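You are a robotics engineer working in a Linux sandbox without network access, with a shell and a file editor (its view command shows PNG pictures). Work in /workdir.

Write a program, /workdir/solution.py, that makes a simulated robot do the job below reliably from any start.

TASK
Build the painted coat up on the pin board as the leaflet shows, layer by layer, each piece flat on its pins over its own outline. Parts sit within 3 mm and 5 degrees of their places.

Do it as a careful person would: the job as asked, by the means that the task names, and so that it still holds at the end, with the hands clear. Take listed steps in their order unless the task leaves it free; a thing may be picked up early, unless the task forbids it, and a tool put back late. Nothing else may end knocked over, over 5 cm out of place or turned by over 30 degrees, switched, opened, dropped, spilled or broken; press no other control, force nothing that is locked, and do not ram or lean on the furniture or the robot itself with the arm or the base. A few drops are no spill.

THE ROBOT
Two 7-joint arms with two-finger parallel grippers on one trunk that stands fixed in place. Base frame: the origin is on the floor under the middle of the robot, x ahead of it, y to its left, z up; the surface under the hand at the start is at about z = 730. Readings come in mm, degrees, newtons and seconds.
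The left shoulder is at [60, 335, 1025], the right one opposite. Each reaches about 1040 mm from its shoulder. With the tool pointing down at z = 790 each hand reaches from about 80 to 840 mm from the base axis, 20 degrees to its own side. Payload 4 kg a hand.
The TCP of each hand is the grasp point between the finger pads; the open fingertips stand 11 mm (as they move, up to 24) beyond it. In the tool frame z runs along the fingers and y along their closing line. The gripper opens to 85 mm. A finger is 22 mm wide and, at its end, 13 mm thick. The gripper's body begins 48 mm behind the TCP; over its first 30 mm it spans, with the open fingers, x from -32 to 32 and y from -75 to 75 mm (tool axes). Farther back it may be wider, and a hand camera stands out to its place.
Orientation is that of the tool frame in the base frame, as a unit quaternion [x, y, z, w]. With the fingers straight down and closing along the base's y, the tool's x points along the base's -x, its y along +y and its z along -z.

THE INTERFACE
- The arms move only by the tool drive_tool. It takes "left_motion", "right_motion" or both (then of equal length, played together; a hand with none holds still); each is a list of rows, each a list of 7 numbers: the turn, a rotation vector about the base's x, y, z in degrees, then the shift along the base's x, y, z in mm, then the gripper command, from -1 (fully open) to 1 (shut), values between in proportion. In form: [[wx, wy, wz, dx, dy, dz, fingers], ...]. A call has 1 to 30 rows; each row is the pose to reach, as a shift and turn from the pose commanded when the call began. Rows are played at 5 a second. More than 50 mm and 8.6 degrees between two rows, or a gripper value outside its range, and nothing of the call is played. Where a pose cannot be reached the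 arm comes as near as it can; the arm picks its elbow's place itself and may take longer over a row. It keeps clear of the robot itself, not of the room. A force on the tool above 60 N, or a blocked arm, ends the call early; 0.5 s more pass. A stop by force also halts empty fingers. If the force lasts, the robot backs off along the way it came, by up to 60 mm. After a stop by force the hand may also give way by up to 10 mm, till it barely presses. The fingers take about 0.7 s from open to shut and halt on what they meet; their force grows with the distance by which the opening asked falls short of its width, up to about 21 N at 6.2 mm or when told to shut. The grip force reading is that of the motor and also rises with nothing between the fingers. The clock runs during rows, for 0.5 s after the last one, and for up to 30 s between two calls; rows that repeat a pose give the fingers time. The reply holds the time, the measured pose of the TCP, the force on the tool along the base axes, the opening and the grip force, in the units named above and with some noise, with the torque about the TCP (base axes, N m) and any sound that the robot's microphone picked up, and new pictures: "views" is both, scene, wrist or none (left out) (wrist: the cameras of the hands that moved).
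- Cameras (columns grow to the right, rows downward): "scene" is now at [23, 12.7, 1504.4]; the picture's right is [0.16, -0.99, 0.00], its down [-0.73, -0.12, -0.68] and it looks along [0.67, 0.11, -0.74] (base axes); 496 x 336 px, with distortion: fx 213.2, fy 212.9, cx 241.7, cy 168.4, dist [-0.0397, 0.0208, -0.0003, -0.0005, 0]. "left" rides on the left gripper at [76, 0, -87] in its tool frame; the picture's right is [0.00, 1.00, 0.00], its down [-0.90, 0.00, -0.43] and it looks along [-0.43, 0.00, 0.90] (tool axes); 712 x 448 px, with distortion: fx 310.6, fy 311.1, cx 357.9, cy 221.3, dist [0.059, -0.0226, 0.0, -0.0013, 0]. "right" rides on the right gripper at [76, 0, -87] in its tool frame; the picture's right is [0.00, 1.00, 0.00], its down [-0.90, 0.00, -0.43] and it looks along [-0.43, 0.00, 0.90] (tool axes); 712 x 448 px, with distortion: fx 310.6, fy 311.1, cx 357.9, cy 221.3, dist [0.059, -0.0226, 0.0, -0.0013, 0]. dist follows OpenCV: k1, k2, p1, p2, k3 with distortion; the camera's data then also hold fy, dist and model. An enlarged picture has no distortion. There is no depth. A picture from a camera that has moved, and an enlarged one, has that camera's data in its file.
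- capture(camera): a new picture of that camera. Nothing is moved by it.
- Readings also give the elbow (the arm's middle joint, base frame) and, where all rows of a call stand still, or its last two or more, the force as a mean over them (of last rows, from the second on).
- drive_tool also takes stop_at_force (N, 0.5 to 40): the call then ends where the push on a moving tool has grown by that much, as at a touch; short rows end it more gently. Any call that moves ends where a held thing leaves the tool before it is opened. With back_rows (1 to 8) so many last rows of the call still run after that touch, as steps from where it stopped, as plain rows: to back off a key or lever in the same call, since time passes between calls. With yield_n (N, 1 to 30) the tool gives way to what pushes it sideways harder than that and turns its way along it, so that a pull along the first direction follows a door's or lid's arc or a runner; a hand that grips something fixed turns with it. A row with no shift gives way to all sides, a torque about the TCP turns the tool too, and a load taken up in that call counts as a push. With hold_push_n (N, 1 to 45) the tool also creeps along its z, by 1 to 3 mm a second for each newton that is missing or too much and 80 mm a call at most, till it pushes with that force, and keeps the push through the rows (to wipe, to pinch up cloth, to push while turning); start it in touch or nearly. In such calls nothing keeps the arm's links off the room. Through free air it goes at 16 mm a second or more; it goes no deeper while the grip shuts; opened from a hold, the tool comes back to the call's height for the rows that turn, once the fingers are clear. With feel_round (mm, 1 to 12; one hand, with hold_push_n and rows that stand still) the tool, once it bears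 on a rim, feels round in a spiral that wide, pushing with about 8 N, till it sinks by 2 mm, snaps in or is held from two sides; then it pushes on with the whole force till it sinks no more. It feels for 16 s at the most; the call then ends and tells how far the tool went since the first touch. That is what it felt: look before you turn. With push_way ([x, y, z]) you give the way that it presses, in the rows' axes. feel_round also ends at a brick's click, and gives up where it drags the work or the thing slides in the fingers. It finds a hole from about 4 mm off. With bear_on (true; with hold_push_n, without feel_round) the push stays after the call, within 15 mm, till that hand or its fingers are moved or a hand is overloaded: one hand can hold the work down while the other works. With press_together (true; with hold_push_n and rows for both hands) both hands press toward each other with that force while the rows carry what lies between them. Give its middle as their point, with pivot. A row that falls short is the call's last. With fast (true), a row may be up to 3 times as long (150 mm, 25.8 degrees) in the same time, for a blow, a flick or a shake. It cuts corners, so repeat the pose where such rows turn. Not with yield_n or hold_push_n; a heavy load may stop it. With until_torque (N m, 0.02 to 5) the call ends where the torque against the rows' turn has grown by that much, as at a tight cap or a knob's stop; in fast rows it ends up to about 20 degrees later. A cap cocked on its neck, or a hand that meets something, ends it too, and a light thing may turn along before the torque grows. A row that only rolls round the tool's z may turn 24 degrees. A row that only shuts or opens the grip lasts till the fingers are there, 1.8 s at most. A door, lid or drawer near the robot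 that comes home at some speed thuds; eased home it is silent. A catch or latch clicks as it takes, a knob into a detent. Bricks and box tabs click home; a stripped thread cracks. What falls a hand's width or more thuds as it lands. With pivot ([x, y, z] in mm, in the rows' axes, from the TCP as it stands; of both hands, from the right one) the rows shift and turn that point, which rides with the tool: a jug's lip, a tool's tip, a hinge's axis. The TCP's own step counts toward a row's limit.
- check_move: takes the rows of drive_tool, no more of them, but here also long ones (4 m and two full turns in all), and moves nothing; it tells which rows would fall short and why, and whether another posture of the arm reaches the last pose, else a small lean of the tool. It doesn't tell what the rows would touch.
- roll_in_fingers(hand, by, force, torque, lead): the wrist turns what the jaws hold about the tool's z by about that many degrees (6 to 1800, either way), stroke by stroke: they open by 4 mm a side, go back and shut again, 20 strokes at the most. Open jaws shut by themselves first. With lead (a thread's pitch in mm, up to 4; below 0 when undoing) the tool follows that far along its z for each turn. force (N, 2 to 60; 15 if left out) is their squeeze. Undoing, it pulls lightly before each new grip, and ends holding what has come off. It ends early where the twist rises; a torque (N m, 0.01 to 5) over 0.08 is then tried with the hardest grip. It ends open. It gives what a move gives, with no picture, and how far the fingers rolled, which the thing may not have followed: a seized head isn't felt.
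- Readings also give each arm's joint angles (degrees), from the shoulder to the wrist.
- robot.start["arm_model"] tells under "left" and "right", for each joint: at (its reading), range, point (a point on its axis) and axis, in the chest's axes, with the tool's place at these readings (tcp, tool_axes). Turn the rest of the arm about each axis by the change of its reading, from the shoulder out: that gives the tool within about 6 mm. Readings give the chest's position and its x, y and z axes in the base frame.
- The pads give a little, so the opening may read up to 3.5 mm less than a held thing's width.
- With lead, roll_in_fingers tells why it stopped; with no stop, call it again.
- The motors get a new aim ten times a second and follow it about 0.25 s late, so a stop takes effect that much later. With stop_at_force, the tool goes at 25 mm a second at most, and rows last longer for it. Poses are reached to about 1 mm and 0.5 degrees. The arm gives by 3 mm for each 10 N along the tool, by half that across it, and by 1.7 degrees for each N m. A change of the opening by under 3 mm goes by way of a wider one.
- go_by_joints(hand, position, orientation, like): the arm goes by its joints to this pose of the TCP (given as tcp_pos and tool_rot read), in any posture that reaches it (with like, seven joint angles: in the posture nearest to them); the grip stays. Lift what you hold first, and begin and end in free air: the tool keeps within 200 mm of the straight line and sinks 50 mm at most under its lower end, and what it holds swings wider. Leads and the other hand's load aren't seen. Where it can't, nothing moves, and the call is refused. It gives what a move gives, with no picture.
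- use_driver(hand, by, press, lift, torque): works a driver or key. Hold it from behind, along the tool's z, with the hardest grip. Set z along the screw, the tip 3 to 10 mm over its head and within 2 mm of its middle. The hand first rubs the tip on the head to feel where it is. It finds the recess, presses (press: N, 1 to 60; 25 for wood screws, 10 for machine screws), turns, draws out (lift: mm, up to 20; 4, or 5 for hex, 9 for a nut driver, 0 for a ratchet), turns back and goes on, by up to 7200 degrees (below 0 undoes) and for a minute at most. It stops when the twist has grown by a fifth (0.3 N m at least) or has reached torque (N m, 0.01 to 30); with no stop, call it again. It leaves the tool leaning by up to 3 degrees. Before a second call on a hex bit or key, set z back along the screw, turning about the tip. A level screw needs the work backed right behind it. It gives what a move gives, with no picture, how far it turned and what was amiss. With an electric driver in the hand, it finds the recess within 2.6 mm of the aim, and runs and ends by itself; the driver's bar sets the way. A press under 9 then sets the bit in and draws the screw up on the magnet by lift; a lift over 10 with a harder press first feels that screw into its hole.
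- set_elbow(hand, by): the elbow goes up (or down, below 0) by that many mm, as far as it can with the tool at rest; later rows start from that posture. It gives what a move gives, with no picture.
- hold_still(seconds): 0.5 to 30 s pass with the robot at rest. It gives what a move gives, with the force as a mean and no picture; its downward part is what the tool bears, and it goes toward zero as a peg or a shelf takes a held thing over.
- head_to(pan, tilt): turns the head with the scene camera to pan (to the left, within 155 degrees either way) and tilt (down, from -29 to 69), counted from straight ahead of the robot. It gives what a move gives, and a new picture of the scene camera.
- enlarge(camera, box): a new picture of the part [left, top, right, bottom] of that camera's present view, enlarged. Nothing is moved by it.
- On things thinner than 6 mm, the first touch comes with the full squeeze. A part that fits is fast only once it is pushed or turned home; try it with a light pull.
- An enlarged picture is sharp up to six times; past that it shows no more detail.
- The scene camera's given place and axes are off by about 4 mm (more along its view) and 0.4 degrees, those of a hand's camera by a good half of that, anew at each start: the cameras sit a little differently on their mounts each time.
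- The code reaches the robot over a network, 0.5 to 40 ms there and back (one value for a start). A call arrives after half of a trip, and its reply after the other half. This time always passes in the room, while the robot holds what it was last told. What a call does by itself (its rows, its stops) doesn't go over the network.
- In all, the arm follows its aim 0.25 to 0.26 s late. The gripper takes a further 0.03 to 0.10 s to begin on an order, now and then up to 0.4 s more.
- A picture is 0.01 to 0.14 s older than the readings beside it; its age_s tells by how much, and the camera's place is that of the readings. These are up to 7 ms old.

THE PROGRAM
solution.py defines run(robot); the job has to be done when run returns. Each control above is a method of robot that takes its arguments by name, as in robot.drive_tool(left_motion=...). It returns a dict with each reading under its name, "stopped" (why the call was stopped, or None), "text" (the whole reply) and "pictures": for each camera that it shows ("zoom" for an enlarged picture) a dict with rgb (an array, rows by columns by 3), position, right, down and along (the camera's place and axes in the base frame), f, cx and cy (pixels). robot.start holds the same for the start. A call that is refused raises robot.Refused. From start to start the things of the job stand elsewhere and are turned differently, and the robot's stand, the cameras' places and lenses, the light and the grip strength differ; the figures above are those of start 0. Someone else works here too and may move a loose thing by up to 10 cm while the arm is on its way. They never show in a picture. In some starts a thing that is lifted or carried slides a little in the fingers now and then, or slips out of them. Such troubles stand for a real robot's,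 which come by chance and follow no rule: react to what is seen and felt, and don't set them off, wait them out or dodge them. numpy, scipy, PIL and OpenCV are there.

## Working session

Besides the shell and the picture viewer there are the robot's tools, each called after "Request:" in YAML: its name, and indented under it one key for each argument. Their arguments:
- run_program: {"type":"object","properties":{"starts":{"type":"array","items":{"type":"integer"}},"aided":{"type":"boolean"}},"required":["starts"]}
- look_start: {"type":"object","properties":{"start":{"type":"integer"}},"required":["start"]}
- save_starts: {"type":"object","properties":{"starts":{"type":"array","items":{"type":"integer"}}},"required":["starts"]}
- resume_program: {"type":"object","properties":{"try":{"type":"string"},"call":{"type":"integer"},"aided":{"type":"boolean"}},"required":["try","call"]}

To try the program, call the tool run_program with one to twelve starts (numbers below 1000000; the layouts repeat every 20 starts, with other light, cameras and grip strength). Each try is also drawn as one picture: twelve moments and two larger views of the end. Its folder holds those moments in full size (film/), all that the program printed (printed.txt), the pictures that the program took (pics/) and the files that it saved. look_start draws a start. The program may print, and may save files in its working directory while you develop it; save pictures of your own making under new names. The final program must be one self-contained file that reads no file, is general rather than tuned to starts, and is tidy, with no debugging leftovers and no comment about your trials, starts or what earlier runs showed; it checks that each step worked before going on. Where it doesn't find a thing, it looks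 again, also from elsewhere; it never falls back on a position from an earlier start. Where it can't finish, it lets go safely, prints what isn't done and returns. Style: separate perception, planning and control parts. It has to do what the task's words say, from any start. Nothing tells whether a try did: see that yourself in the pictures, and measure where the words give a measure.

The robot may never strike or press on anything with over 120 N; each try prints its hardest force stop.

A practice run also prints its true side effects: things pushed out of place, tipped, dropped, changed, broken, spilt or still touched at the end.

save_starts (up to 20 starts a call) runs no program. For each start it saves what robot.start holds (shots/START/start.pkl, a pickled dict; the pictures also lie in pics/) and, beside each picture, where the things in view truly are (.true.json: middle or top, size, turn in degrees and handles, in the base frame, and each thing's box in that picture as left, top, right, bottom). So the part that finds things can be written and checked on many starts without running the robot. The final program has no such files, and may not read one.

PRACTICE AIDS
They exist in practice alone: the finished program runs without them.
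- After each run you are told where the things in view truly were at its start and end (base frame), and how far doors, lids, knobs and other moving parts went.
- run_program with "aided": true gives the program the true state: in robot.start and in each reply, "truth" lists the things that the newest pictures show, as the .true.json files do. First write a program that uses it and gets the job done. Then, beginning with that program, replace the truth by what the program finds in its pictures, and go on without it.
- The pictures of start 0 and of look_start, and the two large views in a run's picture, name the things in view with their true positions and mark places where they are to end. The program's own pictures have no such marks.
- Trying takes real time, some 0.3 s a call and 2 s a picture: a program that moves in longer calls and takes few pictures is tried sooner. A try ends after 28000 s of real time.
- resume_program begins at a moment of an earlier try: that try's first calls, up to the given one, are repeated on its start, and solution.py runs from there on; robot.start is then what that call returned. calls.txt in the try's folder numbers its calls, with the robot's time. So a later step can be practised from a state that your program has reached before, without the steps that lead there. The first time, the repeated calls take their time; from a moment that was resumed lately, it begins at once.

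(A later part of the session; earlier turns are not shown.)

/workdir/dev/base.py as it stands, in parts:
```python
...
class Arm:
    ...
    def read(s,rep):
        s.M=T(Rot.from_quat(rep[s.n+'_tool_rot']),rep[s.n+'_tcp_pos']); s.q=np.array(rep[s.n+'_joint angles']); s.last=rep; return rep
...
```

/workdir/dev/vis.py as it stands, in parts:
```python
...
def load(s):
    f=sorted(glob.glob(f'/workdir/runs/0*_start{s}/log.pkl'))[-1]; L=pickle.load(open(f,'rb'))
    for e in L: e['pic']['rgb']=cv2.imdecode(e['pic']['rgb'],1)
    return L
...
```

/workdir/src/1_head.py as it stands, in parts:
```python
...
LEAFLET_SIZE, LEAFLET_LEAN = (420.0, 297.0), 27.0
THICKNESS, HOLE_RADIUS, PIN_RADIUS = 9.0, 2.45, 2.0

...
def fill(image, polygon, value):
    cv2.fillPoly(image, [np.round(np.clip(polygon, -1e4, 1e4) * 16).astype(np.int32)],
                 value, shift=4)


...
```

```bash
cd /workdir; cat src/2_see.py
```

```text
# ----------------------------------------------------------------------------
# Perception
# ----------------------------------------------------------------------------

Fit = namedtuple("Fit", "pose quality seen")
Match = namedtuple("Match", "score pose")

INDEPENDENT_POINTS = 80  # neighbouring edge points err together
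FLAT = (10.0, 10.0, 0.01, 0.01, 0.01, 5.0)  # slack of a thing that can only slide and turn


def camera_pose(picture):
    return frame(picture["right"], picture["down"], picture["along"], picture["position"])


class View:
    """A picture, the pose of its camera and a mask of what is hidden in it."""

    def __init__(self, picture, pose, tint=(0.0, 0.0, 0.0)):
        self.pose = pose
        self.logs = np.log(picture["rgb"].astype(np.float32) + 4.0) - np.float32(tint)
        self.focal = np.array([picture["f"], picture.get("fy", picture["f"])])
        self.centre = np.array([picture["cx"], picture["cy"]])
        self.distortion = picture.get("dist")
        self.hidden = np.zeros(self.logs.shape[:2], np.uint8)
        self.contrasts = {}

    def pixels(self, points):
        """Where points of the base frame lie in the picture."""
        local = apply(inv(self.pose), points)
        plane = np.clip(local[..., :2] / np.maximum(local[..., 2:], 1.0), -2.0, 2.0)
        if self.distortion is not None:
            k1, k2, p1, p2 = self.distortion[:4]
            x, y = plane[..., 0], plane[..., 1]
            r2 = np.minimum(x * x + y * y, 2.2)
            plane = plane * (1 + k1 * r2 + k2 * r2 * r2)[..., None] + np.stack(
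                [2 * p1 * x * y + p2 * (r2 + 2 * x * x), p1 * (r2 + 2 * y * y) + 2 * p2 * x * y],
                axis=-1)
        return plane * self.focal + self.centre

    def sample(self, image, points):
        """Values of an image at a table of points; NaN where they aren't seen."""
        pixels = self.pixels(points).astype(np.float32)
        values = cv2.remap(image, pixels, None, cv2.INTER_LINEAR, borderMode=cv2.BORDER_REPLICATE)
        values[cv2.remap(self.hidden, pixels, None, cv2.INTER_NEAREST, borderValue=1) > 0] = np.nan
        return values

    def contrast(self, name):
        if name not in self.contrasts:
            image = self.logs @ np.float32(CONTRASTS[name])
            self.contrasts[name] = cv2.GaussianBlur(image, (0, 0), 0.7)
        return self.contrasts[name]

    def hide(self, corners):
        """Marks what a convex body covers."""
        fill(self.hidden, cv2.convexHull(self.pixels(corners).astype(np.float32))[:, 0], 1)

    def hide_hand(self, tool, opening):
        for block in hand_blocks(opening)[:-2]:
            self.hide(apply(tool, block))

    def hide_piece(self, piece, pose):
        top, bottom = np.split(self.pixels(apply(pose, piece.corners)), 2)
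        cover = np.zeros_like(self.hidden)
        for share in np.linspace(0.0, 1.0, 12):
            fill(cover, top + share * (bottom - top), 1)
        self.hidden |= cv2.dilate(cover, np.ones((5, 5), np.uint8))


def colour_shares(logs):
    """For each kind of surface, how surely each pixel shows it."""
    red, green, blue = np.moveaxis(logs, -1, 0)
    colour = np.stack([red - green, blue - green, green], axis=-1)
    spread = np.float32([0.05, 0.06, 0.25])
    misfit = np.array([(((colour - np.float32(c)) / spread) ** 2).sum(-1) for _, c in COLOURS])
    weights = np.exp(-0.5 * (misfit - misfit.min(axis=0)))
    weights = np.nan_to_num(weights / weights.sum(axis=0))
    return {kind: sum(w for w, (k, _) in zip(weights, COLOURS) if k == kind)
            for kind in dict(COLOURS)}


class Chart:
    """What some views show of a plane, redrawn to scale."""

    def __init__(self, views, plane, size, cell):
        self.plane, self.cell = plane, cell
        self.corner = -np.array(size) / 2
        xs, ys = (np.arange(-length / 2, length / 2, cell) for length in size)
        points = apply(plane, raised(np.stack(np.meshgrid(xs, ys), axis=-1)))
        layers = np.array([view.sample(view.logs, points) for view in views])
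        count = np.isfinite(layers).sum(axis=0).astype(np.float32)
        self.seen = count[..., 0] > 0
        self.logs = np.nansum(layers, axis=0) / np.where(count > 0, count, np.nan)
        self.shares = colour_shares(self.logs)

    def stamp(self, polygons, angle, radius):
        """Polygons, turned by an angle, on a square of the chart's scale."""
        half = int(np.ceil(radius / self.cell))
        fine = np.zeros((3 * (2 * half + 1),) * 2, np.float32)
        for polygon in polygons:
            turned = polygon @ turn(z=angle)[:2, :2].T
            fill(fine, 3 * (turned / self.cell + half) + 1, 1.0)
        return cv2.resize(fine, None, fx=1 / 3, fy=1 / 3, interpolation=cv2.INTER_AREA)

    def search(self, image, patterns, window, apart, count):
        """The best poses within a window for a kernel that is given at several angles."""
        left, top, width, height = window
        part = image[top:top + height, left:left + width]
        scores = np.array([cv2.filter2D(part, -1, kernel, borderType=cv2.BORDER_CONSTANT)
                           for kernel in patterns.values()])
        best, matches = scores.max(axis=0), []
        for _ in range(count):
            row, column = np.unravel_index(best.argmax(), best.shape)
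            spot = shift(*(self.corner + self.cell * np.array([left + column, top + row])))
            angle = list(patterns)[scores[:, row, column].argmax()]
            matches.append(Match(float(best[row, column]), self.plane @ spot @ turn(z=angle)))
            cv2.circle(best, (int(column), int(row)), int(apart / self.cell), -1e6, -1)
        return matches

    def find(self, polygon, kind, ring=6.0):
        """Patches of one kind of surface that have this shape; a score of 1 is perfect."""
        radius, area = norm(polygon, axis=1).max(), cv2.contourArea(np.float32(polygon))
        disc = cv2.getStructuringElement(cv2.MORPH_ELLIPSE, (2 * int(ring / self.cell) + 1,) * 2)
        patterns = {}
        for angle in np.arange(0.0, 360.0, 5 if radius > 40 else 10):
            inside = self.stamp([polygon], angle, radius + ring)
            patterns[angle] = (2 * inside - cv2.dilate(inside, disc)) / inside.sum()
        share, matches = self.shares[kind], []
        patches = cv2.dilate(np.uint8(cv2.blur(share, (3, 3)) > 0.5), disc)
        for *window, _ in cv2.connectedComponentsWithStats(patches)[2][1:]:
            left, top, width, height = window
            size = share[top:top + height, left:left + width].sum() * self.cell ** 2 / area
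            if size > 0.3:
                matches += self.search(share, patterns, window, radius / 2, min(int(size) + 1, 4))
        return sorted(matches, key=lambda match: -match.score)


def edge_profiles(view, edges, pose, offsets):
    """The fall of contrast across each edge point, at these offsets along its normal."""
    points = edges.points.copy()
    facing = ((apply(inv(pose), view.pose[:3, 3]) - points) * edges.normals).sum(axis=1) > 0
    points[facing, 2] -= edges.wall
    along = np.cross([0.0, 0.0, 1.0], edges.normals)[:, None]
    lines = points[:, None] + offsets[None, :, None] * edges.normals[:, None]
    image = view.contrast(edges.contrast)
    values = np.mean([view.sample(image, apply(pose, lines + side * along))
                      for side in (-0.5, 0.0, 0.5)], axis=0)
    return points, values


def find_edges(view, edges, pose, span):
    """Looks within span of each edge point for the step down from the edges' contrast.

    Gives the points, the offset of each step, its height and whether the place is in view.
    """
    pixel = norm(pose[:3, 3] - view.pose[:3, 3]) / view.focal[0]
    step = max(span / 12, pixel / 4)
    reach, width = max(3, round(span / step)), max(2, round(max(span / 3, 2 * pixel) / step))
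    offsets = step * np.arange(-reach - 2 * width, reach + 2 * width + 1)
    points, values = edge_profiles(view, edges, pose, offsets)
    seen = np.isfinite(values).all(axis=1)
    taps = np.arange(-2 * width, 2 * width + 1)
    kernel = -taps * np.exp(-(taps / width) ** 2)
    kernel /= kernel[kernel > 0].sum()
    windows = np.lib.stride_tricks.sliding_window_view(np.nan_to_num(values), len(taps), axis=1)
    fall = windows @ kernel
    near = 1.0 - 0.4 * np.linspace(-1.0, 1.0, fall.shape[1]) ** 2
    peak = np.clip((np.minimum(fall, 0.3) * near + 0.2 * fall).argmax(axis=1), 1, 2 * reach - 1)
    rows = np.arange(len(fall))
    for _ in range(width):
        rise = np.argmax([fall[rows, peak + k] for k in (-1, 0, 1)], axis=0) - 1
        peak = np.clip(peak + rise, 1, 2 * reach - 1)
    before, top, after = (fall[rows, peak + k] for k in (-1, 0, 1))
    fraction = 0.5 * (before - after) / np.minimum(before - 2 * top + after, -1e-9)
    height = np.where(seen & (top >= np.maximum(before, after)), top, 0.0)
    return points, (peak - reach + np.clip(fraction, -1, 1)) * step, height, seen


def edge_equations(view, edges, pose, span):
    """Linear equations that put a model's edges on those which a view shows.

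    The unknowns are a step of the pose, a step of the camera in its own frame
    and a swelling of the edges.
    """
    points, offset, height, seen = find_edges(view, edges, pose, span)
    model, normals = apply(pose, points), edges.normals @ pose[:3, :3].T
    rays = model - view.pose[:3, 3]
    planes = np.cross(np.cross(pose[:3, 2], normals), rays + offset[:, None] * normals)
    planes /= norm(planes, axis=1, keepdims=True)
    axes = view.pose[:3, :3]
    slopes = np.c_[planes, np.radians(np.cross(model - pose[:3, 3], planes)),
                   -planes @ axes, -np.radians(np.cross(rays, planes)) @ axes,
                   (planes * normals).sum(axis=1)]
    return slopes, (planes * rays).sum(axis=1), np.clip(height / 0.15 - 0.2, 0.0, 1.0), seen


def fit_outline(views, outline, pose, spans, slack, anchor=None, camera_slack=1e-4):
    """Fits an outline's pose to the views, searching ever nearer to it.

    slack tells how far each part of the pose may be expected from the anchor.
    With camera_slack the cameras' poses are improved too, by one common step.
    """
    anchor = pose if anchor is None else anchor
    stiffness = 1.0 / np.r_[slack, np.broadcast_to(camera_slack, 6), 0.05] ** 2
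    camera, swelling = np.zeros(6), 0.0
    for span in spans:
        slopes, misses, trust, seen = map(np.concatenate, zip(
            *[edge_equations(view, edges, pose, span) for view in views for edges in outline]))
        state = np.r_[difference(pose, anchor), camera, swelling]
        step = np.r_[np.zeros(12), swelling]
        spread = 0.3 * span * np.sqrt(max(seen.sum() / (INDEPENDENT_POINTS * len(views)), 1.0))
        for scale in (span / 2, span / 4, span / 5, span / 6):
            weights = trust / (1 + ((misses + slopes @ step) / scale) ** 2) / spread ** 2
            step = -np.linalg.solve(
                slopes.T @ (weights[:, None] * slopes) + np.diag(stiffness),
                slopes.T @ (weights * misses) + stiffness * np.r_[state[:12], 0.0])
        pose, camera, swelling = nudged(pose, step[:6]), camera + step[6:12], step[12]
        if np.any(np.asarray(camera_slack) > 1e-4):
            for view in views:
                view.pose = view.pose @ nudged(np.eye(4), step[6:12])
    agreement = trust * np.exp(-0.5 * ((misses + slopes @ step) / (0.3 * spans[-1])) ** 2)
    return Fit(pose, agreement.sum() / max(seen.sum(), 1), seen.mean())


def mat_tint(views, board):
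    """The colour in which a camera shows the mat around the board."""
    ring = apply(board, raised(rim(BOARD * 1.2, 5.0)[0], -BOARD_SIZE[2]))[None]
    return np.nanmedian(np.concatenate([view.sample(view.logs, ring)[0] for view in views]), axis=0)


def find_board(views, around, size):
    """The white board with the printed coat, within a patch of a level plane."""
    chart = Chart(views, shift(*around), size, 4.0)
    light = np.where(chart.seen, chart.logs[..., 2], np.nanmedian(chart.logs[..., 2]))
    light = light - cv2.blur(light, (25, 25))
    light = light / np.sqrt(cv2.blur(light ** 2, (25, 25)) + 0.005)
    patterns = {}
    for angle in np.arange(0.0, 360.0, 5.0):
        white = chart.stamp([BOARD], angle, 160.0) - chart.stamp(PRINTS, angle, 160.0)
        rest = chart.stamp([BOARD * 1.2], angle, 160.0) - white
        patterns[angle] = white / white.sum() - rest / rest.sum()
    fits = [fit_outline(views, BOARD_OUTLINE, match.pose, (12, 8, 6, 5), FLAT)
            for match in chart.search(light, patterns, (0, 0, *light.shape[::-1]), 60.0, 3)]
    return max(fits, key=lambda fit: fit.quality * fit.seen)


def find_mat(views, board):
    chart = Chart(views, board @ shift(z=-BOARD_SIZE[2]), (1100.0, 700.0), 8.0)
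    guess = chart.find(MAT, "mat", ring=40.0)[0].pose
    return fit_outline(views, MAT_OUTLINE, guess, (24, 16, 10, 6, 4), FLAT).pose


def find_leaflet(view, mat):
    """The foot of the leaflet behind the mat: x runs along it, y points to its back."""
    width, height = LEAFLET_SIZE
    points, normals = rim(rectangle(width, height) + (0.0, height / 2), 20.0, trim=10.0)
    lean = turn(x=90.0 - LEAFLET_LEAN)
    bands = [apply(lean, raised(points + offset * normals)) for offset in (-5.0, 7.0)]
    spots = raised(grid(np.arange(-250.0, 251.0, 6.0), np.arange(140.0, 340.0, 6.0)))
    facing = mat @ turn(z=0.0 if mat[0, 1] > 0 else 180.0) @ shift(z=-MAT_SIZE[2])
    best = Match(-np.inf, facing)
    for angle in np.arange(-24.0, 25.0, 2.0):
        inner, outer = (view.sample(view.contrast("white"),
                                    apply(facing, spots[:, None] + apply(turn(z=angle), band)))
                        for band in bands)
        score = np.clip(np.nan_to_num(inner - outer), -0.15, 0.15).mean(axis=1)
        if score.max() > best.score:
            best = Match(score.max(), facing @ shift(*spots[score.argmax()]) @ turn(z=angle))
    return best.pose


def spot_pieces(chart, pieces, least=0.45):
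    """Rough poses of the pieces that a chart shows painted side up, each on its own patch."""
    offers = [(match, piece) for piece in pieces
              for match in chart.find(piece.polygon, piece.paint) if match.score > least]
    found = {}
    for match, piece in sorted(offers, key=lambda offer: -offer[0].score):
        face = apply(match.pose, piece.underside[::4])
        taken = any(np.mean(depth_inside(other.polygon, apply(inv(found[other].pose), face)) > 0)
                    > 0.3 for other in found if other.paint == piece.paint)
        if piece not in found and not taken:
            found[piece] = match
    return found


def measure_piece(views, piece, guess):
    """A piece's whole pose from close views, though the guess be rough and its slope unknown."""
    near = np.clip(piece.radius / 8, 4.0, 8.0)
    slack = (8.0, 8.0, 5.0, 12.0, 12.0, 15.0)
    best = None
    for slope in [(0, 0), (0, 22), (0, -22), (18, 0), (-18, 0)]:
        for spin in {"belt": (0, 180), "collar": (0, 120, 240)}.get(piece.name, (0,)):
            start = guess @ turn(*slope) @ turn(z=spin)
            fit = fit_outline(views, piece.outline, start, (near, near, 3.0, 2.0, 1.4, 1.0, 1.0),
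                              slack)
            if best is None or fit.quality > best.quality:
                best = fit
        if best.quality > 0.8 and tilt(best.pose @ inv(guess)) < 4.0:
            break
    return best
```

```bash
cd /workdir; cat dev/ld.py; cat dev/base.py; cat solution.py | tail -120
```

```text
import os; os.environ["OPENBLAS_NUM_THREADS"]="1"
import sys,glob,pickle,time,os
for f in sorted(glob.glob('/workdir/src/[0-9]_*.py')): exec(compile(open(f).read(),f,'exec'))
np.set_printoptions(precision=2,suppress=True,linewidth=220)
from vis import sheet,load,STARTS
TN=dict(zip(['left olive sleeve','right olive sleeve','olive underlayer','chestnut bodice','violet collar','chestnut checked skirt panel','brown checked skirt panel','cream belt','cream belt ties'],PIECES))
def tpose(t):
    p=TN[t['name']]; c=(p.polygon.min(0)+p.polygon.max(0))/2
    return shift(*t['centre'])@turn(z=t['yaw'])@shift(-c[0],-c[1],4.5)
def toolpose(e):
    M=shift(*e['p']); M[:3,:3]=Rotation.from_quat(e['q']).as_matrix(); return M
MOUNT0=frame((0,1,0),(-0.902,0,-0.4317),(-0.4317,0,0.902),(75.6,0,-87))
def draw(view,rgb,items):
    im=rgb.copy()
    for o,pose,col in items:
        for u in view.pixels(apply(pose,np.concatenate([e.points for e in o]))):
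            if abs(u).max()<5000: cv2.circle(im,(int(round(u[0]*4)),int(round(u[1]*4))),4,col,-1,cv2.LINE_AA,2)
    return im
import numpy as np, cv2, pickle, os, time
from scipy.spatial.transform import Rotation as Rot
np.set_printoptions(precision=2,suppress=True,linewidth=200)
inv=np.linalg.inv
def T(R=None,p=(0,0,0)):
    M=np.eye(4); M[:3,3]=p
    if R is not None: M[:3,:3]=R.as_matrix() if isinstance(R,Rot) else R
    return M
def app(M,P): return np.asarray(P)@M[:3,:3].T+M[:3,3]
def rv(v): return Rot.from_rotvec(v,degrees=True).as_matrix()
def unrv(R): return Rot.from_matrix(R[:3,:3]).as_rotvec(degrees=True)
DOWN=np.diag([-1.,1,-1])
def down(yaw=0,pitch=0,roll=0): return rv([0,0,yaw])@rv([0,pitch,0])@rv([roll,0,0])@DOWN
def split(R):
    q=Rot.from_matrix(R[:3,:3]@DOWN).as_quat(); yaw=np.degrees(2*np.arctan2(q[2],q[3]))
    return yaw,unrv(rv([0,0,-yaw])@R[:3,:3]@DOWN)
def wrap(a): return (a+180)%360-180
MOUNT=T(Rot.from_matrix(np.array([[0,1,0],[-0.902,0,-0.4317],[-0.4317,0,0.902]]).T),[75.6,0,-87])
class Kin:
    def __init__(s,m,chest):
        s.at=np.array(m['at']); s.lim=np.array(m['range']); s.pt=np.array(m['point'])+chest; s.ax=np.array(m['axis']); s.ax/=np.linalg.norm(s.ax,axis=1,keepdims=True)
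        s.home=T(Rot.from_matrix(np.array(m['tool_axes']).T),np.array(m['tcp'])+chest)
    def fk(s,q):
        M=np.eye(4); P=[];A=[]
        for R,p,a in zip(rv(s.ax*(q-s.at)[:,None]),s.pt,s.ax):
            P.append(app(M,p)); A.append(M[:3,:3]@a); M=M@T(R,p-R@p)
        return M@s.home,np.array(P),np.array(A)
    def ik(s,G,q,n=4):
        q=np.array(q,float)
        for _ in range(n):
            M,P,A=s.fk(q); e=np.r_[(G[:3,3]-M[:3,3])/300,np.radians(unrv(G[:3,:3]@M[:3,:3].T))]
            J=np.c_[np.cross(A,M[:3,3]-P)/300,A].T
            q+=np.degrees(J.T@np.linalg.solve(J@J.T+1e-3*np.eye(6),e))
        return q
class Arm:
    def __init__(s,robot,name):
        s.r=robot; s.n=name; s.read(robot.start); s.g=-1
        s.kin=Kin(robot.start['arm_model'][name],np.array(robot.start['chest position']))
    def read(s,rep):
        s.M=T(Rot.from_quat(rep[s.n+'_tool_rot']),rep[s.n+'_tcp_pos']); s.q=np.array(rep[s.n+'_joint angles']); s.last=rep; return rep
    def path(s,G,wind,step=45,ang=8):
        y0,s0=split(s.M); y1,s1=split(G); dy=wrap(y1-y0)+wind; d=G[:3,3]-s.M[:3,3]
        n=max(1,int(np.ceil(max(np.linalg.norm(d)/step,np.hypot(dy,np.linalg.norm(s1-s0))/ang))))
        return [T(rv([0,0,y0+dy*t])@rv(s0+(s1-s0)*t)@DOWN,s.M[:3,3]+d*t) for t in np.arange(1,n+1)/n]
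    def go(s,G,g=None,step=45,hold=2,verbose=True,**kw):
        g=s.g if g is None else g; best=None
        for wind in (0,360,-360):
            q=s.q
            for M in s.path(G,wind,60,25): q=s.kin.ik(M,q,2)
            if best is None or abs(q[6])<abs(best[1][6]): best=(wind,q)
            if abs(q[6])<178: break
        P=s.path(G,best[0],step); base=s.M
        while P:
            part,P=P[:20],P[20:]
            rows=[[*map(float,unrv(M[:3,:3]@base[:3,:3].T)),*map(float,M[:3,3]-base[:3,3]),float(g)] for M in part]
            if not P: rows+=[rows[-1]]*hold
            rep=s.read(s.r.drive_tool(**{s.n+'_motion':rows},**kw)); base=part[-1]; s.g=g
            if rep['stopped'] or 'out of reach' in rep['text']:
                print('stopped',rep['stopped'],[l for l in rep['text'].split('\n') if 'reach' in l]); break
        if verbose: print(s.n,G[:3,3],'err',s.M[:3,3]-G[:3,3],unrv(s.M@inv(G)),'q',s.q,'pred',best[1].round(),rep[s.n+'_elbow'])
        return rep
LOG=[]
def dump(name='log.pkl'): pickle.dump(LOG,open(name,'wb'))
def aim(target,dist,yaw,pitch,roll=0):
    R=down(yaw,pitch,roll); ax=R@MOUNT[:3,2]; c=np.array(target)-ax*dist
    return T(R,c-R@MOUNT[:3,3])
def boxaround(arm,pts,margin=6):
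    q=app(inv(arm.M@MOUNT),pts); x=q[:,:2]/q[:,2:]; r2=(x**2).sum(1,keepdims=True)
    uv=x*(1+0.059*r2-0.0226*r2**2)*310.6+[357.9,221.3]
    lo=np.maximum(uv.min(0)-margin,0); hi=np.minimum(uv.max(0)+margin,[712,448])
    return [int(lo[0]),int(lo[1]),int(hi[0]),int(hi[1])]
def snap(arm,tag,pts=None):
    robot=arm.r; st=arm.last
    rep=robot.enlarge(camera=arm.n,box=boxaround(arm,pts)) if pts is not None else robot.capture(camera=arm.n)
    pic=list(rep['pictures'].values())[0]
    LOG.append(dict(tag=tag,hand=arm.n,pic=pic,p=st[arm.n+'_tcp_pos'],q=st[arm.n+'_tool_rot'],j=st[arm.n+'_joint angles'],truth=rep.get('truth'),w=st[arm.n+'_gripper_width']))
def rect(cx,cy,hx,hy,z): return np.array([[cx+a*hx,cy+b*hy,z] for a in(-1,1) for b in(-1,1)],float)
np.set_printoptions(precision=2,suppress=True,linewidth=200)
inv=np.linalg.inv
def T(R=None,p=(0,0,0)):
    M=np.eye(4); M[:3,3]=p
    if R is not None: M[:3,:3]=R.as_matrix() if isinstance(R,Rot) else R
    return M
def app(M,P): return np.asarray(P)@M[:3,:3].T+M[:3,3]
def rv(v): return Rot.from_rotvec(v,degrees=True).as_matrix()
def unrv(R): return Rot.from_matrix(R[:3,:3]).as_rotvec(degrees=True)
DOWN=np.diag([-1.,1,-1])
def down(yaw=0,pitch=0,roll=0): return rv([0,0,yaw])@rv([0,pitch,0])@rv([roll,0,0])@DOWN
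def split(R):
    q=Rot.from_matrix(R[:3,:3]@DOWN).as_quat(); yaw=np.degrees(2*np.arctan2(q[2],q[3]))
    return yaw,unrv(rv([0,0,-yaw])@R[:3,:3]@DOWN)
def wrap(a): return (a+180)%360-180
MOUNT=T(Rot.from_matrix(np.array([[0,1,0],[-0.902,0,-0.4317],[-0.4317,0,0.902]]).T),[75.6,0,-87])
class Kin:
    def __init__(s,m,chest):
        s.at=np.array(m['at']); s.lim=np.array(m['range']); s.pt=np.array(m['point'])+chest; s.ax=np.array(m['axis']); s.ax/=np.linalg.norm(s.ax,axis=1,keepdims=True)
        s.home=T(Rot.from_matrix(np.array(m['tool_axes']).T),np.array(m['tcp'])+chest)
    def fk(s,q):
        M=np.eye(4); P=[];A=[]
        for R,p,a in zip(rv(s.ax*(q-s.at)[:,None]),s.pt,s.ax):
            P.append(app(M,p)); A.append(M[:3,:3]@a); M=M@T(R,p-R@p)
        return M@s.home,np.array(P),np.array(A)
    def ik(s,G,q,n=4):
        q=np.array(q,float)
        for _ in range(n):
            M,P,A=s.fk(q); e=np.r_[(G[:3,3]-M[:3,3])/300,np.radians(unrv(G[:3,:3]@M[:3,:3].T))]
            J=np.c_[np.cross(A,M[:3,3]-P)/300,A].T
            q+=np.degrees(J.T@np.linalg.solve(J@J.T+1e-3*np.eye(6),e))
        return q
class Arm:
    def __init__(s,robot,name):
        s.r=robot; s.n=name; s.read(robot.start); s.g=-1
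        s.kin=Kin(robot.start['arm_model'][name],np.array(robot.start['chest position']))
    def read(s,rep):
        s.M=T(Rot.from_quat(rep[s.n+'_tool_rot']),rep[s.n+'_tcp_pos']); s.q=np.array(rep[s.n+'_joint angles']); s.last=rep; return rep
    def path(s,G,wind,step=45,ang=8):
        y0,s0=split(s.M); y1,s1=split(G); dy=wrap(y1-y0)+wind; d=G[:3,3]-s.M[:3,3]
        n=max(1,int(np.ceil(max(np.linalg.norm(d)/step,np.hypot(dy,np.linalg.norm(s1-s0))/ang))))
        return [T(rv([0,0,y0+dy*t])@rv(s0+(s1-s0)*t)@DOWN,s.M[:3,3]+d*t) for t in np.arange(1,n+1)/n]
    def go(s,G,g=None,step=45,hold=2,verbose=True,**kw):
        g=s.g if g is None else g; best=None
        for wind in (0,360,-360):
            q=s.q
            for M in s.path(G,wind,60,25): q=s.kin.ik(M,q,2)
            if best is None or abs(q[6])<abs(best[1][6]): best=(wind,q)
            if abs(q[6])<178: break
        P=s.path(G,best[0],step); base=s.M
        while P:
            part,P=P[:20],P[20:]
            rows=[[*map(float,unrv(M[:3,:3]@base[:3,:3].T)),*map(float,M[:3,3]-base[:3,3]),float(g)] for M in part]
            if not P: rows+=[rows[-1]]*hold
            rep=s.read(s.r.drive_tool(**{s.n+'_motion':rows},**kw)); base=part[-1]; s.g=g
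            if rep['stopped'] or 'out of reach' in rep['text']:
                print('stopped',rep['stopped'],[l for l in rep['text'].split('\n') if 'reach' in l]); break
        if verbose: print(s.n,G[:3,3],'err',s.M[:3,3]-G[:3,3],unrv(s.M@inv(G)),'q',s.q,'pred',best[1].round(),rep[s.n+'_elbow'])
        return rep
LOG=[]
def dump(name='log.pkl'): pickle.dump(LOG,open(name,'wb'))
def aim(target,dist,yaw,pitch,roll=0):
    R=down(yaw,pitch,roll); ax=R@MOUNT[:3,2]; c=np.array(target)-ax*dist
    return T(R,c-R@MOUNT[:3,3])
def boxaround(arm,pts,margin=6):
    q=app(inv(arm.M@MOUNT),pts); x=q[:,:2]/q[:,2:]; r2=(x**2).sum(1,keepdims=True)
    uv=x*(1+0.059*r2-0.0226*r2**2)*310.6+[357.9,221.3]
    lo=np.maximum(uv.min(0)-margin,0); hi=np.minimum(uv.max(0)+margin,[712,448])
    return [int(lo[0]),int(lo[1]),int(hi[0]),int(hi[1])]
def snap(arm,tag,pts=None):
    robot=arm.r; st=arm.last
    rep=robot.enlarge(camera=arm.n,box=boxaround(arm,pts)) if pts is not None else robot.capture(camera=arm.n)
    pic=list(rep['pictures'].values())[0]
    LOG.append(dict(tag=tag,hand=arm.n,pic=pic,p=st[arm.n+'_tcp_pos'],q=st[arm.n+'_tool_rot'],j=st[arm.n+'_joint angles'],truth=rep.get('truth'),w=st[arm.n+'_gripper_width']))
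def rect(cx,cy,hx,hy,z): return np.array([[cx+a*hx,cy+b*hy,z] for a in(-1,1) for b in(-1,1)],float)
def reach_ok(A,G):
    q=A.q
    for M in A.path(G,0,60,25): q=A.kin.ik(M,q,2)
    q=A.kin.ik(G,q,6); return np.linalg.norm(A.kin.fk(q)[0][:3,3]-G[:3,3])<1 and q[3]>25
def run(robot):
    Arm.go.__defaults__=(None,45,2,False)
    L=Arm(robot,'left'); R=Arm(robot,'right')
    park={L:T(down(60 if L.q[6]>0 else -60),[280,520,1020]),R:T(down(-60 if R.q[6]>0 else 60),[280,-520,1020])}
    L.go(park[L]); R.go(park[R])
    rep=robot.head_to(pan=0,tilt=55); pic=rep['pictures']['scene']; LOG.append(dict(tag='scene',pic=pic,truth=rep['truth']))
    tr={t['name']:t for t in robot.start['truth']+rep['truth']}; LOG[-1]['truth']=list(tr.values())
    B=np.array(tr['pin board']['centre'])*[1,1,0]+[0,0,750]
    C=np.array([pic['right'],pic['down'],pic['along']])
    for k in (-1,0,1):
        q=(rect(B[0]+10,B[1]+k*345,250,175,742)-pic['position'])@C.T; uv=q[:,:2]/q[:,2:]*pic['f']+[pic['cx'],pic['cy']]
        lo=np.maximum(uv.min(0),0); hi=np.minimum(uv.max(0),[496,336])
        r=robot.enlarge(camera='scene',box=[int(lo[0]),int(lo[1]),int(hi[0]),int(hi[1])]); LOG.append(dict(tag='tile',pic=r['pictures']['zoom'],truth=r['truth']))
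    for A,s in ((L,1),(R,-1)):
        az=lambda p:np.degrees(np.arctan2(p[1]-335*s,p[0]-60))
        for (yaw,pitch) in [(60,0),(140,22),(220,22),(300,0)][::1 if (A.q[6]>0)==(A is L) else -1]:
            Rm=rv([0,0,az(B)])@rv([0,-pitch,0])@down(yaw)
            d=Rm@MOUNT[:3,:3]@[0,-.14,.99]; c=B-d*245
            A.go(T(Rm,c-Rm@MOUNT[:3,3])); snap(A,'board',rect(B[0],B[1],105,78,750))
        for n in list(tr):
            t=tr[n]
            if t['size'][2]!=9 or (('olive' in n)!=(A is L)): continue
            c=np.array(t['centre'])+[0,0,4.5]; sx,sy=t['size'][:2]
            yaw=t['yaw']+(90 if (sy>sx or 'bodice' in n) else 90)
            yaws=sorted((wrap(yaw),wrap(yaw+180)),key=lambda a:abs(wrap(a-az(c)-180)))
            far=c[0]>B[0]+110
            if far: yaws=sorted(yaws,key=lambda a:abs(wrap(a)))
            yaw=yaws[0]
            for lean in (0,10,20,30):
                Rm=rv([0,0,az(c)])@rv([0,-lean,0])@down(yaw-az(c)); d=Rm@MOUNT[:3,:3]@[0,-.2,.98]; G=T(Rm,c-d*260-Rm@MOUNT[:3,3])
                if reach_ok(A,G): break
            A.go(G); snap(A,'wide '+n)
            for u in LOG[-1]['truth']: tr[u['name']]=u
            t=tr[n]; c=np.array(t['centre'])+[0,0,4.5]; P=T(rv([0,0,t['yaw']]),c)
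            snap(A,'A '+n,app(P,rect(0,0,sx/2+5,sy/2+5,0)))
            G=T(down(yaw),c+[0,0,60])
            if reach_ok(A,G):
                A.go(G); snap(A,'B '+n,app(P,rect(0,0,sx/2+5,sy/2+5,0)))
        A.go(T(A.M[:3,:3],[A.M[0,3]-40,A.M[1,3],900])); A.go(park[A])
    for e in LOG: e['pic']=dict(e['pic'],rgb=cv2.imencode('.png',e['pic']['rgb'])[1])
    dump()
```

```bash
cd /workdir/dev; cat t5.py; echo ------; cat t7.py; echo -----; cat t9.py; echo ----; cat t11.py; python -c "
import pickle,numpy as np
d=pickle.load(open('poly2.pkl','rb'))
for k,(p,h) in d.items():
    print(k,[tuple(np.round(x,2).tolist()) for x in p]); print(np.round(h,2))
"
```

```text
from ld import *
out={}
for s in STARTS:
    L=load(s); tr={t['name']:t for t in L[0]['truth']}; B=shift(*tr['pin board']['centre'][:2],750)@turn(z=-90)
    for h in('left','right'):
        es=[e for e in L if e['tag']=='board' and e['hand']==h]
        b=np.array([(toolpose(e)@MOUNT0)[:3,3]-e['pic']['position'] for e in es])
        vs=[View(e['pic'],shift(*b[0])@camera_pose(e['pic'])) for e in es]; p0=vs[0].pose; t0=time.time()
        f=fit_outline(vs,BOARD_OUTLINE,nudged(B,np.array([5,-5,0,0,0,1.])),(12,8,5,3,2,1.2,1,1),[10,10,5,.5,.5,3],camera_slack=[3,3,4,.4,.4,.4])
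        X=inv(p0)@vs[0].pose; dt=time.time()-t0
        ind=[difference(fit_outline([v],BOARD_OUTLINE,f.pose,(1,1),[5,5,.01,.01,.01,3]).pose,f.pose)[[0,1,5]] for v in vs]
        ring=apply(f.pose,raised(rim(rectangle(180,235),5)[0],-12))[None]
        tint=np.nanmedian(np.concatenate([v.sample(v.logs,ring)[0] for v in vs]),0)
        out[s,h]=(b[0],X,f.pose,tint)
        print(s,h[0],'b',b[0],b.std(0).max().round(2),'X',difference(X,np.eye(4)),'B',difference(f.pose,B),'q %.2f %.2f'%f[1:],abs(np.array(ind)).max(0))
pickle.dump(out,open('cal.pkl','wb')); print(dt)
------
from ld import *
ims=[];out={}
for s in STARTS:
    L=load(s); tr={t['name']:t for t in L[0]['truth']}; B=shift(*tr['pin board']['centre'][:2],750)@turn(z=-90)
    t0=time.time(); pic=L[0]['pic']; v=View(pic,camera_pose(pic)); f=find_board([v],(520,0,750),(800,1200))
    tiles=[View(e['pic'],camera_pose(e['pic'])) for e in L[1:4]]
    f2=fit_outline(tiles[1:2],BOARD_OUTLINE,f.pose,(8,5,3),FLAT); tint=mat_tint(tiles[1:2],f2.pose)
    tiles=[View(e['pic'],camera_pose(e['pic']),tint) for e in L[1:4]]
    mat=find_mat(tiles,f2.pose); lf=find_leaflet(v,mat); t1=time.time()
    lt=tr.get('coat leaflet'); ld=difference(lf@shift(0,96.5,0),shift(*lt['centre'][:2],730)@turn(z=lt['yaw']))[[0,1,5]] if lt else None
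    print(s,'B',difference(f2.pose,B)[[0,1,5]],'q %.2f %.2f'%(f.quality,f2.quality),'mat',(inv(f2.pose)@mat)[:2,3],round(wrap(2*heading(inv(f2.pose)@mat))/2,1),'leaf',ld)
    for t in tiles: t.hide(apply(f2.pose,np.r_[raised(BOARD),raised(BOARD,-12)])); t.hide(apply(lf@turn(x=63),raised(rectangle(430,307)+(0,148))))
    ch=Chart(tiles,mat@shift(z=9),(1100,560),1.5); found=spot_pieces(ch,PIECES,.2); row=''
    for n,p in TN.items():
        if p not in found: row+=' | %s NONE'%p.name; continue
        d=difference(found[p].pose,shift(*difference(f2.pose,B)[:3])@tpose(tr[n])); row+=' | %.2f %2.0f %3.0f'%(found[p].score,norm(d[:2]),d[5])
    print('     ',row,'%.1f %.1f'%(t1-t0,time.time()-t1)); out[s]=(f2.pose,mat,lf,tint,{p.name:m for p,m in found.items()})
    if s in(37,32,34,25):
        sh=ch.shares; ims.append((255*np.clip(np.dstack([sh['red']+sh['cream']+sh['violet']*.5+.6*sh['wood'],sh['green']+sh['cream']+.4*sh['wood'],sh['violet']+sh['cream']+.4*sh['mat']])+.15*sh['table'][...,None],0,1)).astype(np.uint8))
        im=pic['rgb'].copy(); cv2.polylines(im,[v.pixels(apply(lf@turn(x=63),raised(rectangle(420,297)+(0,148.5)))).round().astype(np.int32),v.pixels(apply(B,[[-440,340,-700],[-440,340,0],[-440,340,500]])).round().astype(np.int32)],1,(255,0,0)); ims.append(im)
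sheet([ims[i] for i in(0,2,4,6)],'a.png',2); sheet([ims[i] for i in(1,3,5,7)],'b.png',2); pickle.dump({k:(*v[:4],{n:tuple(m) for n,m in v[4].items()}) for k,v in out.items()},open('survey.pkl','wb'))
-----
from ld import *
cal=pickle.load(open('cal.pkl','rb')); ims=[]; R={}
def mk(s,e):
    b,X,Bd,tint=cal[s,e['hand']]; v=View(e['pic'],shift(*b)@camera_pose(e['pic'])@X,tint); v.hide_hand(toolpose(e),e['w']); return v
for s in STARTS[int(sys.argv[1])::2]:
    L=load(s); E={e['tag']:e for e in L}; t0=time.time()
    for n,p in TN.items():
        e=E['wide '+n]; t=[t for t in e['truth'] if t['name']==n][0]; B=cal[s,e['hand']][2]; w=mk(s,e)
        w.hide(apply(B,np.r_[raised(BOARD),raised(BOARD,-12)]))
        ch=Chart([w],shift(*t['centre'][:2],746.3),(360,360),1.5); found=spot_pieces(ch,[q for q in PIECES if q.paint==p.paint],.25)
        if p not in found: print(s,n,'NOT FOUND'); continue
        vs=[mk(s,E[k+n]) for k in('A ','B ') if k+n in E]
        fa=measure_piece(vs[:1],p,found[p].pose)
        fb=fit_outline(vs,p.outline,fa.pose,(3,2,1.4,1,1),(8,8,5,12,12,15))
        fc=fit_outline(vs[-1:],p.outline,fb.pose,(1.4,1,1),(8,8,5,12,12,15))
        d=difference(fb.pose,tpose(t)); flat=t['tilt']==0
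        R.setdefault(p.name,[]).append(np.r_[found[p].score,fa.quality,fb.quality,fc.quality,[f.pose[2,3]-(t['foot_top_z'][1]+B[2,3]-750) if flat else np.nan for f in(fa,fb,fc)],[tilt(f.pose)-t['tilt'] for f in(fa,fb,fc)]])
        if abs(d[5])>3 or norm(d[:2])>3 or abs(tilt(fb.pose)-t['tilt'])>2.5 or fa.quality<.6 or found[p].score<.5:
            print(s,n,'tilt',t['tilt'],d,R[p.name][-1]); ims.append(draw(vs[0],E['A '+n]['pic']['rgb'],[(p.outline,fa.pose,(0,0,255))]))
print((time.time()-t0)/9)
for n,v in R.items(): v=np.array(v); print(n[:12].ljust(12),'min',v[:,:4].min(0),'med',np.nanmedian(v,0),'std',np.nanstd(v[:,4:],0))
if ims: sheet(ims[:12],'ab'[int(sys.argv[1])]+'.png',4,.6)
----
from ld import *
D=pickle.load(open('flat.pkl','rb')); new={}
for (name,layer,paint,pins,poly) in KIT:
    poly=np.array(poly); vs=[]
    for s,n,kk,pic,cp,hid,pose,tint in D:
        if n==name and (kk=='B' or s%2): v=View(pic,cp,tint); v.hidden=hid; vs.append([v,pose@inv(Piece(name,layer,paint,pins,poly).place),kk])
    for it in range(3):
        p=Piece(name,layer,paint,pins,poly); mid=p.place[:2,3]; O=[];H=[]
        for w in vs:
            f=fit_outline([w[0]],p.outline[:1],w[1]@p.place,(1,1),FLAT); w[1]=f.pose@inv(p.place)
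            _,off,h,_=find_edges(w[0],p.outline[0],f.pose,1.); O.append(np.where(h>.08,off,np.nan))
            _,off,h,_=find_edges(w[0],p.outline[1],f.pose,1.); H.append(np.where(h>.08,off,np.nan))
        med=np.nanmedian(O,0); P=p.outline[0].points[:,:2]; N=p.outline[0].normals[:,:2]; lines=[]
        for k,(A,t,nn,ln) in enumerate(sides(p.polygon)):
            S=(P-A)@t/ln; m=(N@nn>.99999)&(abs((P-A)@nn)<.01)&(S>0)&(S<1)&np.isfinite(med); c=np.zeros(2)
            if m.sum()>1:
                c=np.linalg.lstsq(np.r_[np.c_[1-S[m],S[m]],[[.2,-.2]]],np.r_[med[m],0],rcond=None)[0]; r=med[m]-c[0]*(1-S[m])-c[1]*S[m]
                if it==2 and abs(r).max()>.2: print('   ',name,k,A+mid,r[::max(1,len(r)//14)])
            lines.append((nn,c))
        poly=np.array([poly[k]+np.linalg.lstsq(np.r_[[lines[k-1][0],lines[k][0]],np.eye(2)*.08],[lines[k-1][1][1],lines[k][1][0],0,0],rcond=None)[0] for k in range(len(poly))])
        hm=np.nanmedian(H,0).reshape(-1,12); hn=p.outline[1].normals[:12,:2]; hs=[]
        for row in hm:
            m=np.isfinite(row); hs.append(np.linalg.lstsq(np.c_[hn,np.ones(12)][m],row[m],rcond=None)[0])
        hs=np.array(hs)
    print(name,len(vs),'moved',abs(poly-np.array([k for k in KIT if k[0]==name][0][4])).max().round(2),'holes dx dy dr',hs.round(2).tolist(),'valid',np.isfinite(H).mean().round(2),'sd',np.nanmedian(np.nanstd(H,0)).round(2),np.nanmedian(np.nanstd(O,0)).round(2))
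    new[name]=(poly,hs)
pickle.dump(new,open('poly2.pkl','wb'))
left sleeve [(-31.87, 88.64), (-44.3, 85.23), (-56.7, 75.11), (-64.05, 60.46), (-63.49, 38.05), (-58.01, 19.96), (-66.35, -1.37), (-66.96, -28.37), (-54.57, -41.93), (-37.77, -45.34), (-21.79, -40.82), (-23.79, 20.85), (-19.39, 43.79), (-18.32, 84.09)]
[[ 0.03  0.03  0.02]
 [-0.02 -0.02  0.09]]
right sleeve [(34.56, 84.06), (20.9, 80.63), (23.39, 37.51), (20.82, -38.57), (36.65, -42.02), (53.61, -40.87), (67.14, -27.38), (66.68, 2.67), (57.12, 28.86), (59.3, 43.49), (54.9, 64.77), (45.82, 78.4)]
[[ 0.09 -0.05  0.02]
 [ 0.04 -0.02  0.13]]
underlayer [(-4.79, 97.67), (-6.33, 88.77), (-25.6, 87.44), (-25.88, 71.46), (-20.94, 43.73), (-23.28, 22.1), (-29.3, -12.74), (-34.67, -88.24), (-33.44, -90.13), (29.98, -90.23), (31.3, -88.11), (26.64, -13.25), (20.89, 20.11), (22.72, 43.99), (27.2, 65.62), (28.37, 82.91), (20.65, 86.38), (19.95, 97.59)]
[[ 0.01  0.03  0.09]
 [ 0.05 -0.01  0.09]
 [ 0.04 -0.01  0.13]
 [ 0.   -0.02  0.16]
 [ 0.06  0.01  0.21]
 [-0.03  0.02  0.23]
 [ 0.02  0.02  0.24]
 [-0.01  0.04  0.25]
 [ 0.01  0.    0.35]
 [-0.04 -0.05  0.26]]
bodice [(-16.17, 63.17), (-27.63, 58.02), (-47.14, 36.87), (-32.47, 18.28), (-24.43, 33.46), (23.27, 33.48), (24.91, 36.54), (32.87, 21.17), (44.66, 31.23), (33.44, 51.29), (24.36, 60.41), (15.66, 57.72), (6.39, 50.31), (-6.12, 61.56)]
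[[-0.05 -0.01 -0.04]
 [-0.02  0.14 -0.11]]
collar [(-6.02, 98.64), (-6.09, 84.1), (7.48, 76.17), (22.14, 85.21), (21.01, 98.65)]
[[-0.02 -0.04  0.06]
 [-0.   -0.03  0.05]]
chestnut skirt panel [(-22.62, 31.27), (-23.75, 20.02), (-30.05, 8.3), (-37.32, -12.13), (-42.59, -33.79), (-45.8, -63.97), (-48.4, -98.41), (-16.21, -97.81), (-12.03, -72.12), (-3.72, -28.77), (0.19, 5.5), (-0.43, 31.21)]
[[-0.12 -0.15  0.04]
 [-0.11 -0.12  0.08]
 [-0.13 -0.1   0.07]
 [-0.07 -0.12  0.13]]
brown skirt panel [(1.69, 31.17), (3.75, -23.06), (6.74, -97.09), (41.07, -98.14), (38.36, -58.65), (32.04, -7.28), (26.56, 8.06), (21.33, 19.13), (21.76, 31.19)]
[[ 0.26 -0.22 -0.26]
 [ 0.19  0.03  0.01]]
belt [(-23.54, 31.76), (-23.51, 18.2), (0.0, 17.66), (23.21, 18.21), (22.64, 32.35), (-0.93, 30.68)]
[[ 0.   -0.02  0.02]
 [-0.01  0.01  0.03]]
belt ties [(-24.01, 15.52), (-26.15, -68.51), (-17.64, -65.61), (-14.96, 1.82), (-7.9, 1.81), (-7.52, -47.72), (0.49, -43.73), (0.72, 15.41)]
[[ 0.03 -0.03  0.08]
 [ 0.03 -0.06  0.09]]
```

View /workdir/start0/pics/000_scene.png

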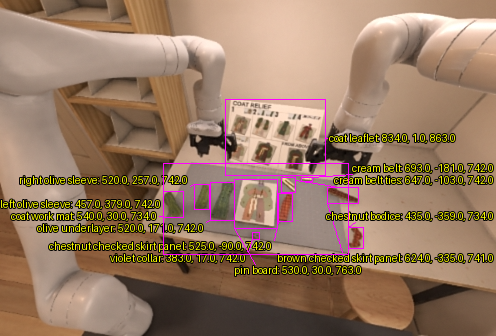

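```bash
cd /workdir/dev; cat > upd.py <<'EOF'
import pickle,numpy as np,re,textwrap
d=pickle.load(open('poly2.pkl','rb'))
src=open('/workdir/src/1_head.py').read()
ns={}; exec(src,ns)
off={'chestnut skirt panel':(-.11,-.12),'brown skirt panel':(.2,-.05),'right sleeve':(.06,-.03),'bodice':(-.03,.05),'belt ties':(.03,-.04)}
out='KIT = [\n'
for name,layer,paint,pins,poly in ns['KIT']:
    p=d[name][0]-off.get(name,(0,0))
    body=', '.join('(%.2f,~%.2f)'%tuple(x) for x in p)
    body=textwrap.fill(body+']),',width=99,initial_indent=' '*8,subsequent_indent=' '*8).replace('~',' ')
    out+='    ("%s", %d, "%s", %s, [\n%s\n'%(name,layer,paint,pins,body)
out+=']\n'
src=re.sub(r'KIT = \[\n.*?\n\]\n',lambda m:out,src,count=1,flags=re.S)
src=src.replace('THICKNESS, HOLE_RADIUS, PIN_RADIUS = 9.0, 2.45, 2.0','THICKNESS, HOLE_RADIUS, PIN_RADIUS = 9.0, 2.35, 2.0')
open('/workdir/src/1_head.py','w').write(src)
print(out)
EOF
python upd.py; (python t9.py 0 > o0.txt &  python t9.py 1 > o1.txt; wait); cat o0.txt o1.txt
```

```text
KIT = [
    ("left sleeve", 1, "green", (2, 4), [
        (-31.87, 88.64), (-44.30, 85.23), (-56.70, 75.11), (-64.05, 60.46), (-63.49, 38.05),
        (-58.01, 19.96), (-66.35, -1.37), (-66.96, -28.37), (-54.57, -41.93), (-37.77, -45.34),
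        (-21.79, -40.82), (-23.79, 20.85), (-19.39, 43.79), (-18.32, 84.09)]),
    ("right sleeve", 1, "green", (3, 5), [
        (34.50, 84.09), (20.84, 80.66), (23.33, 37.54), (20.76, -38.54), (36.59, -41.99),
        (53.55, -40.84), (67.08, -27.35), (66.62, 2.70), (57.06, 28.89), (59.24, 43.52),
        (54.84, 64.80), (45.76, 78.43)]),
    ("underlayer", 2, "green", (0, 1, 6, 7, 8, 9, 10, 11, 12, 13), [
        (-4.79, 97.67), (-6.33, 88.77), (-25.60, 87.44), (-25.88, 71.46), (-20.94, 43.73),
        (-23.28, 22.10), (-29.30, -12.74), (-34.67, -88.24), (-33.44, -90.13), (29.98, -90.23),
        (31.30, -88.11), (26.64, -13.25), (20.89, 20.11), (22.72, 43.99), (27.20, 65.62),
        (28.37, 82.91), (20.65, 86.38), (19.95, 97.59)]),
    ("bodice", 3, "red", (6, 7), [
        (-16.14, 63.12), (-27.60, 57.97), (-47.11, 36.82), (-32.44, 18.23), (-24.40, 33.41),
        (23.30, 33.43), (24.94, 36.49), (32.90, 21.12), (44.69, 31.18), (33.47, 51.24),
        (24.39, 60.36), (15.69, 57.67), (6.42, 50.26), (-6.09, 61.51)]),
    ("collar", 3, "violet", (0, 1), [
        (-6.02, 98.64), (-6.09, 84.10), (7.48, 76.17), (22.14, 85.21), (21.01, 98.65)]),
    ("chestnut skirt panel", 3, "red", (8, 10, 11, 12), [
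        (-22.51, 31.39), (-23.64, 20.14), (-29.94, 8.42), (-37.21, -12.01), (-42.48, -33.67),
        (-45.69, -63.85), (-48.29, -98.29), (-16.10, -97.69), (-11.92, -72.00), (-3.61, -28.65),
        (0.30, 5.62), (-0.32, 31.33)]),
    ("brown skirt panel", 3, "red", (9, 13), [
        (1.49, 31.22), (3.55, -23.01), (6.54, -97.04), (40.87, -98.09), (38.16, -58.60),
        (31.84, -7.23), (26.36, 8.11), (21.13, 19.18), (21.56, 31.24)]),
    ("belt", 4, "cream", (8, 9), [
        (-23.54, 31.76), (-23.51, 18.20), (0.00, 17.66), (23.21, 18.21), (22.64, 32.35),
        (-0.93, 30.68)]),
    ("belt ties", 4, "cream", (10, 11), [
        (-24.04, 15.56), (-26.18, -68.47), (-17.67, -65.57), (-14.99, 1.86), (-7.93, 1.85),
        (-7.55, -47.68), (0.46, -43.69), (0.69, 15.45)]),
]

35 right olive sleeve tilt 0 [-0.51  0.12 -0.5  -2.73 -1.2  -0.27] [ 0.91  0.96  0.63  0.95  0.86 -0.04  0.51  0.49  2.98  0.36]
37 cream belt NOT FOUND
1.1845639546712239
left sleeve  min [0.82 0.95 0.77 0.89] med [0.91 0.95 0.91 0.96 0.26 0.49 0.13 0.33 0.39 0.13] std [0.23 0.23 0.15 0.34 0.37 0.18]
right sleeve min [0.87 0.94 0.63 0.93] med [0.91 0.96 0.83 0.96 0.35 0.46 0.11 0.39 0.73 0.17] std [0.19 0.44 0.16 0.17 0.8  0.11]
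underlayer   min [0.84 0.91 0.78 0.86] med [ 0.91  0.95  0.85  0.92 -0.2  -0.04  0.01  0.17  0.17  0.15] std [0.15 0.21 0.2  0.13 0.1  0.06]
bodice       min [0.88 0.91 0.81 0.91] med [ 0.9   0.93  0.88  0.93 -0.22  0.69  0.08  0.32  0.39  0.25] std [0.19 0.38 0.13 0.17 0.35 0.06]
collar       min [0.87 0.96 0.5  0.  ] med [ 0.89  0.99  0.94  0.98 -0.17  0.74  0.06  0.51  0.58  0.3 ] std [0.2  0.65 0.17 0.3  0.42 0.17]
chestnut ski min [0.93 0.94 0.84 0.95] med [0.94 0.95 0.91 0.97 0.05 0.11 0.13 0.42 0.49 0.16] std [0.16 0.49 0.15 0.13 0.36 0.06]
brown skirt  min [0.9  0.9  0.73 0.88] med [0.93 0.92 0.87 0.92 0.35 0.43 0.03 0.37 0.78 0.18] std [0.18 0.67 0.27 0.24 0.34 0.2 ]
belt         min [0.57 1.   0.93 0.99] med [ 0.71  1.    0.98  1.   -0.07  0.3   0.13  0.41  0.45  0.46] std [0.16 0.74 0.1  0.4  0.21 0.19]
belt ties    min [0.59 0.98 0.74 0.98] med [0.69 0.99 0.94 0.98 0.09 0.71 0.33 0.38 0.62 0.14] std [0.29 0.37 0.23 0.23 0.45 0.27]
21 cream belt ties tilt 6 [ 0.24 -1.01  1.33  6.15 -1.29 -0.69] [0.4  0.98 0.69 0.98  nan  nan  nan 0.32 0.29 0.02]
27 brown checked skirt panel tilt 0 [ 0.22 -0.52  0.41  4.93  0.15 -0.36] [0.89 0.94 0.78 0.92 0.33 0.77 0.26 0.57 4.93 0.06]
1.0776224401262071
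left sleeve  min [0.84 0.92 0.68 0.92] med [0.9  0.96 0.92 0.95 0.   0.26 0.09 0.17 0.12 0.12] std [0.07 0.34 0.05 0.44 0.65 0.25]
right sleeve min [0.86 0.94 0.73 0.93] med [0.91 0.95 0.9  0.96 0.35 0.3  0.13 0.47 0.34 0.22] std [0.17 0.5  0.08 0.13 0.47 0.11]
underlayer   min [0.86 0.86 0.75 0.82] med [ 0.91  0.94  0.87  0.91 -0.16 -0.04  0.09  0.18  0.26  0.09] std [0.23 0.18 0.14 0.17 0.15 0.07]
bodice       min [0.88 0.9  0.79 0.9 ] med [ 0.89  0.93  0.88  0.94 -0.18  0.29  0.11  0.47  0.42  0.24] std [0.26 0.49 0.14 0.11 0.26 0.16]
collar       min [0.87 0.97 0.89 0.96] med [ 0.89  0.99  0.96  0.98 -0.03  0.97  0.23  0.55  0.76  0.26] std [0.14 0.51 0.1  0.28 0.5  0.23]
chestnut ski min [0.9  0.82 0.48 0.  ] med [0.94 0.95 0.89 0.96 0.12 0.16 0.16 0.45 0.38 0.17] std [0.18 0.37 0.2  0.34 0.5  0.39]
brown skirt  min [0.89 0.9  0.59 0.88] med [0.91 0.92 0.86 0.92 0.38 0.56 0.1  0.53 0.54 0.22] std [0.16 0.52 0.15 0.33 1.55 0.32]
belt         min [0.5  0.99 0.87 0.99] med [ 0.71  1.    0.96  1.   -0.21  0.43  0.18  0.57  0.44  0.48] std [0.27 0.8  0.14 0.27 0.29 0.15]
belt ties    min [0.4  0.97 0.5  0.  ] med [ 0.63  0.98  0.9   0.98 -0.02  0.42  0.13  0.36  0.62  0.15] std [0.08 0.97 0.12 0.28 0.69 0.25]
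```

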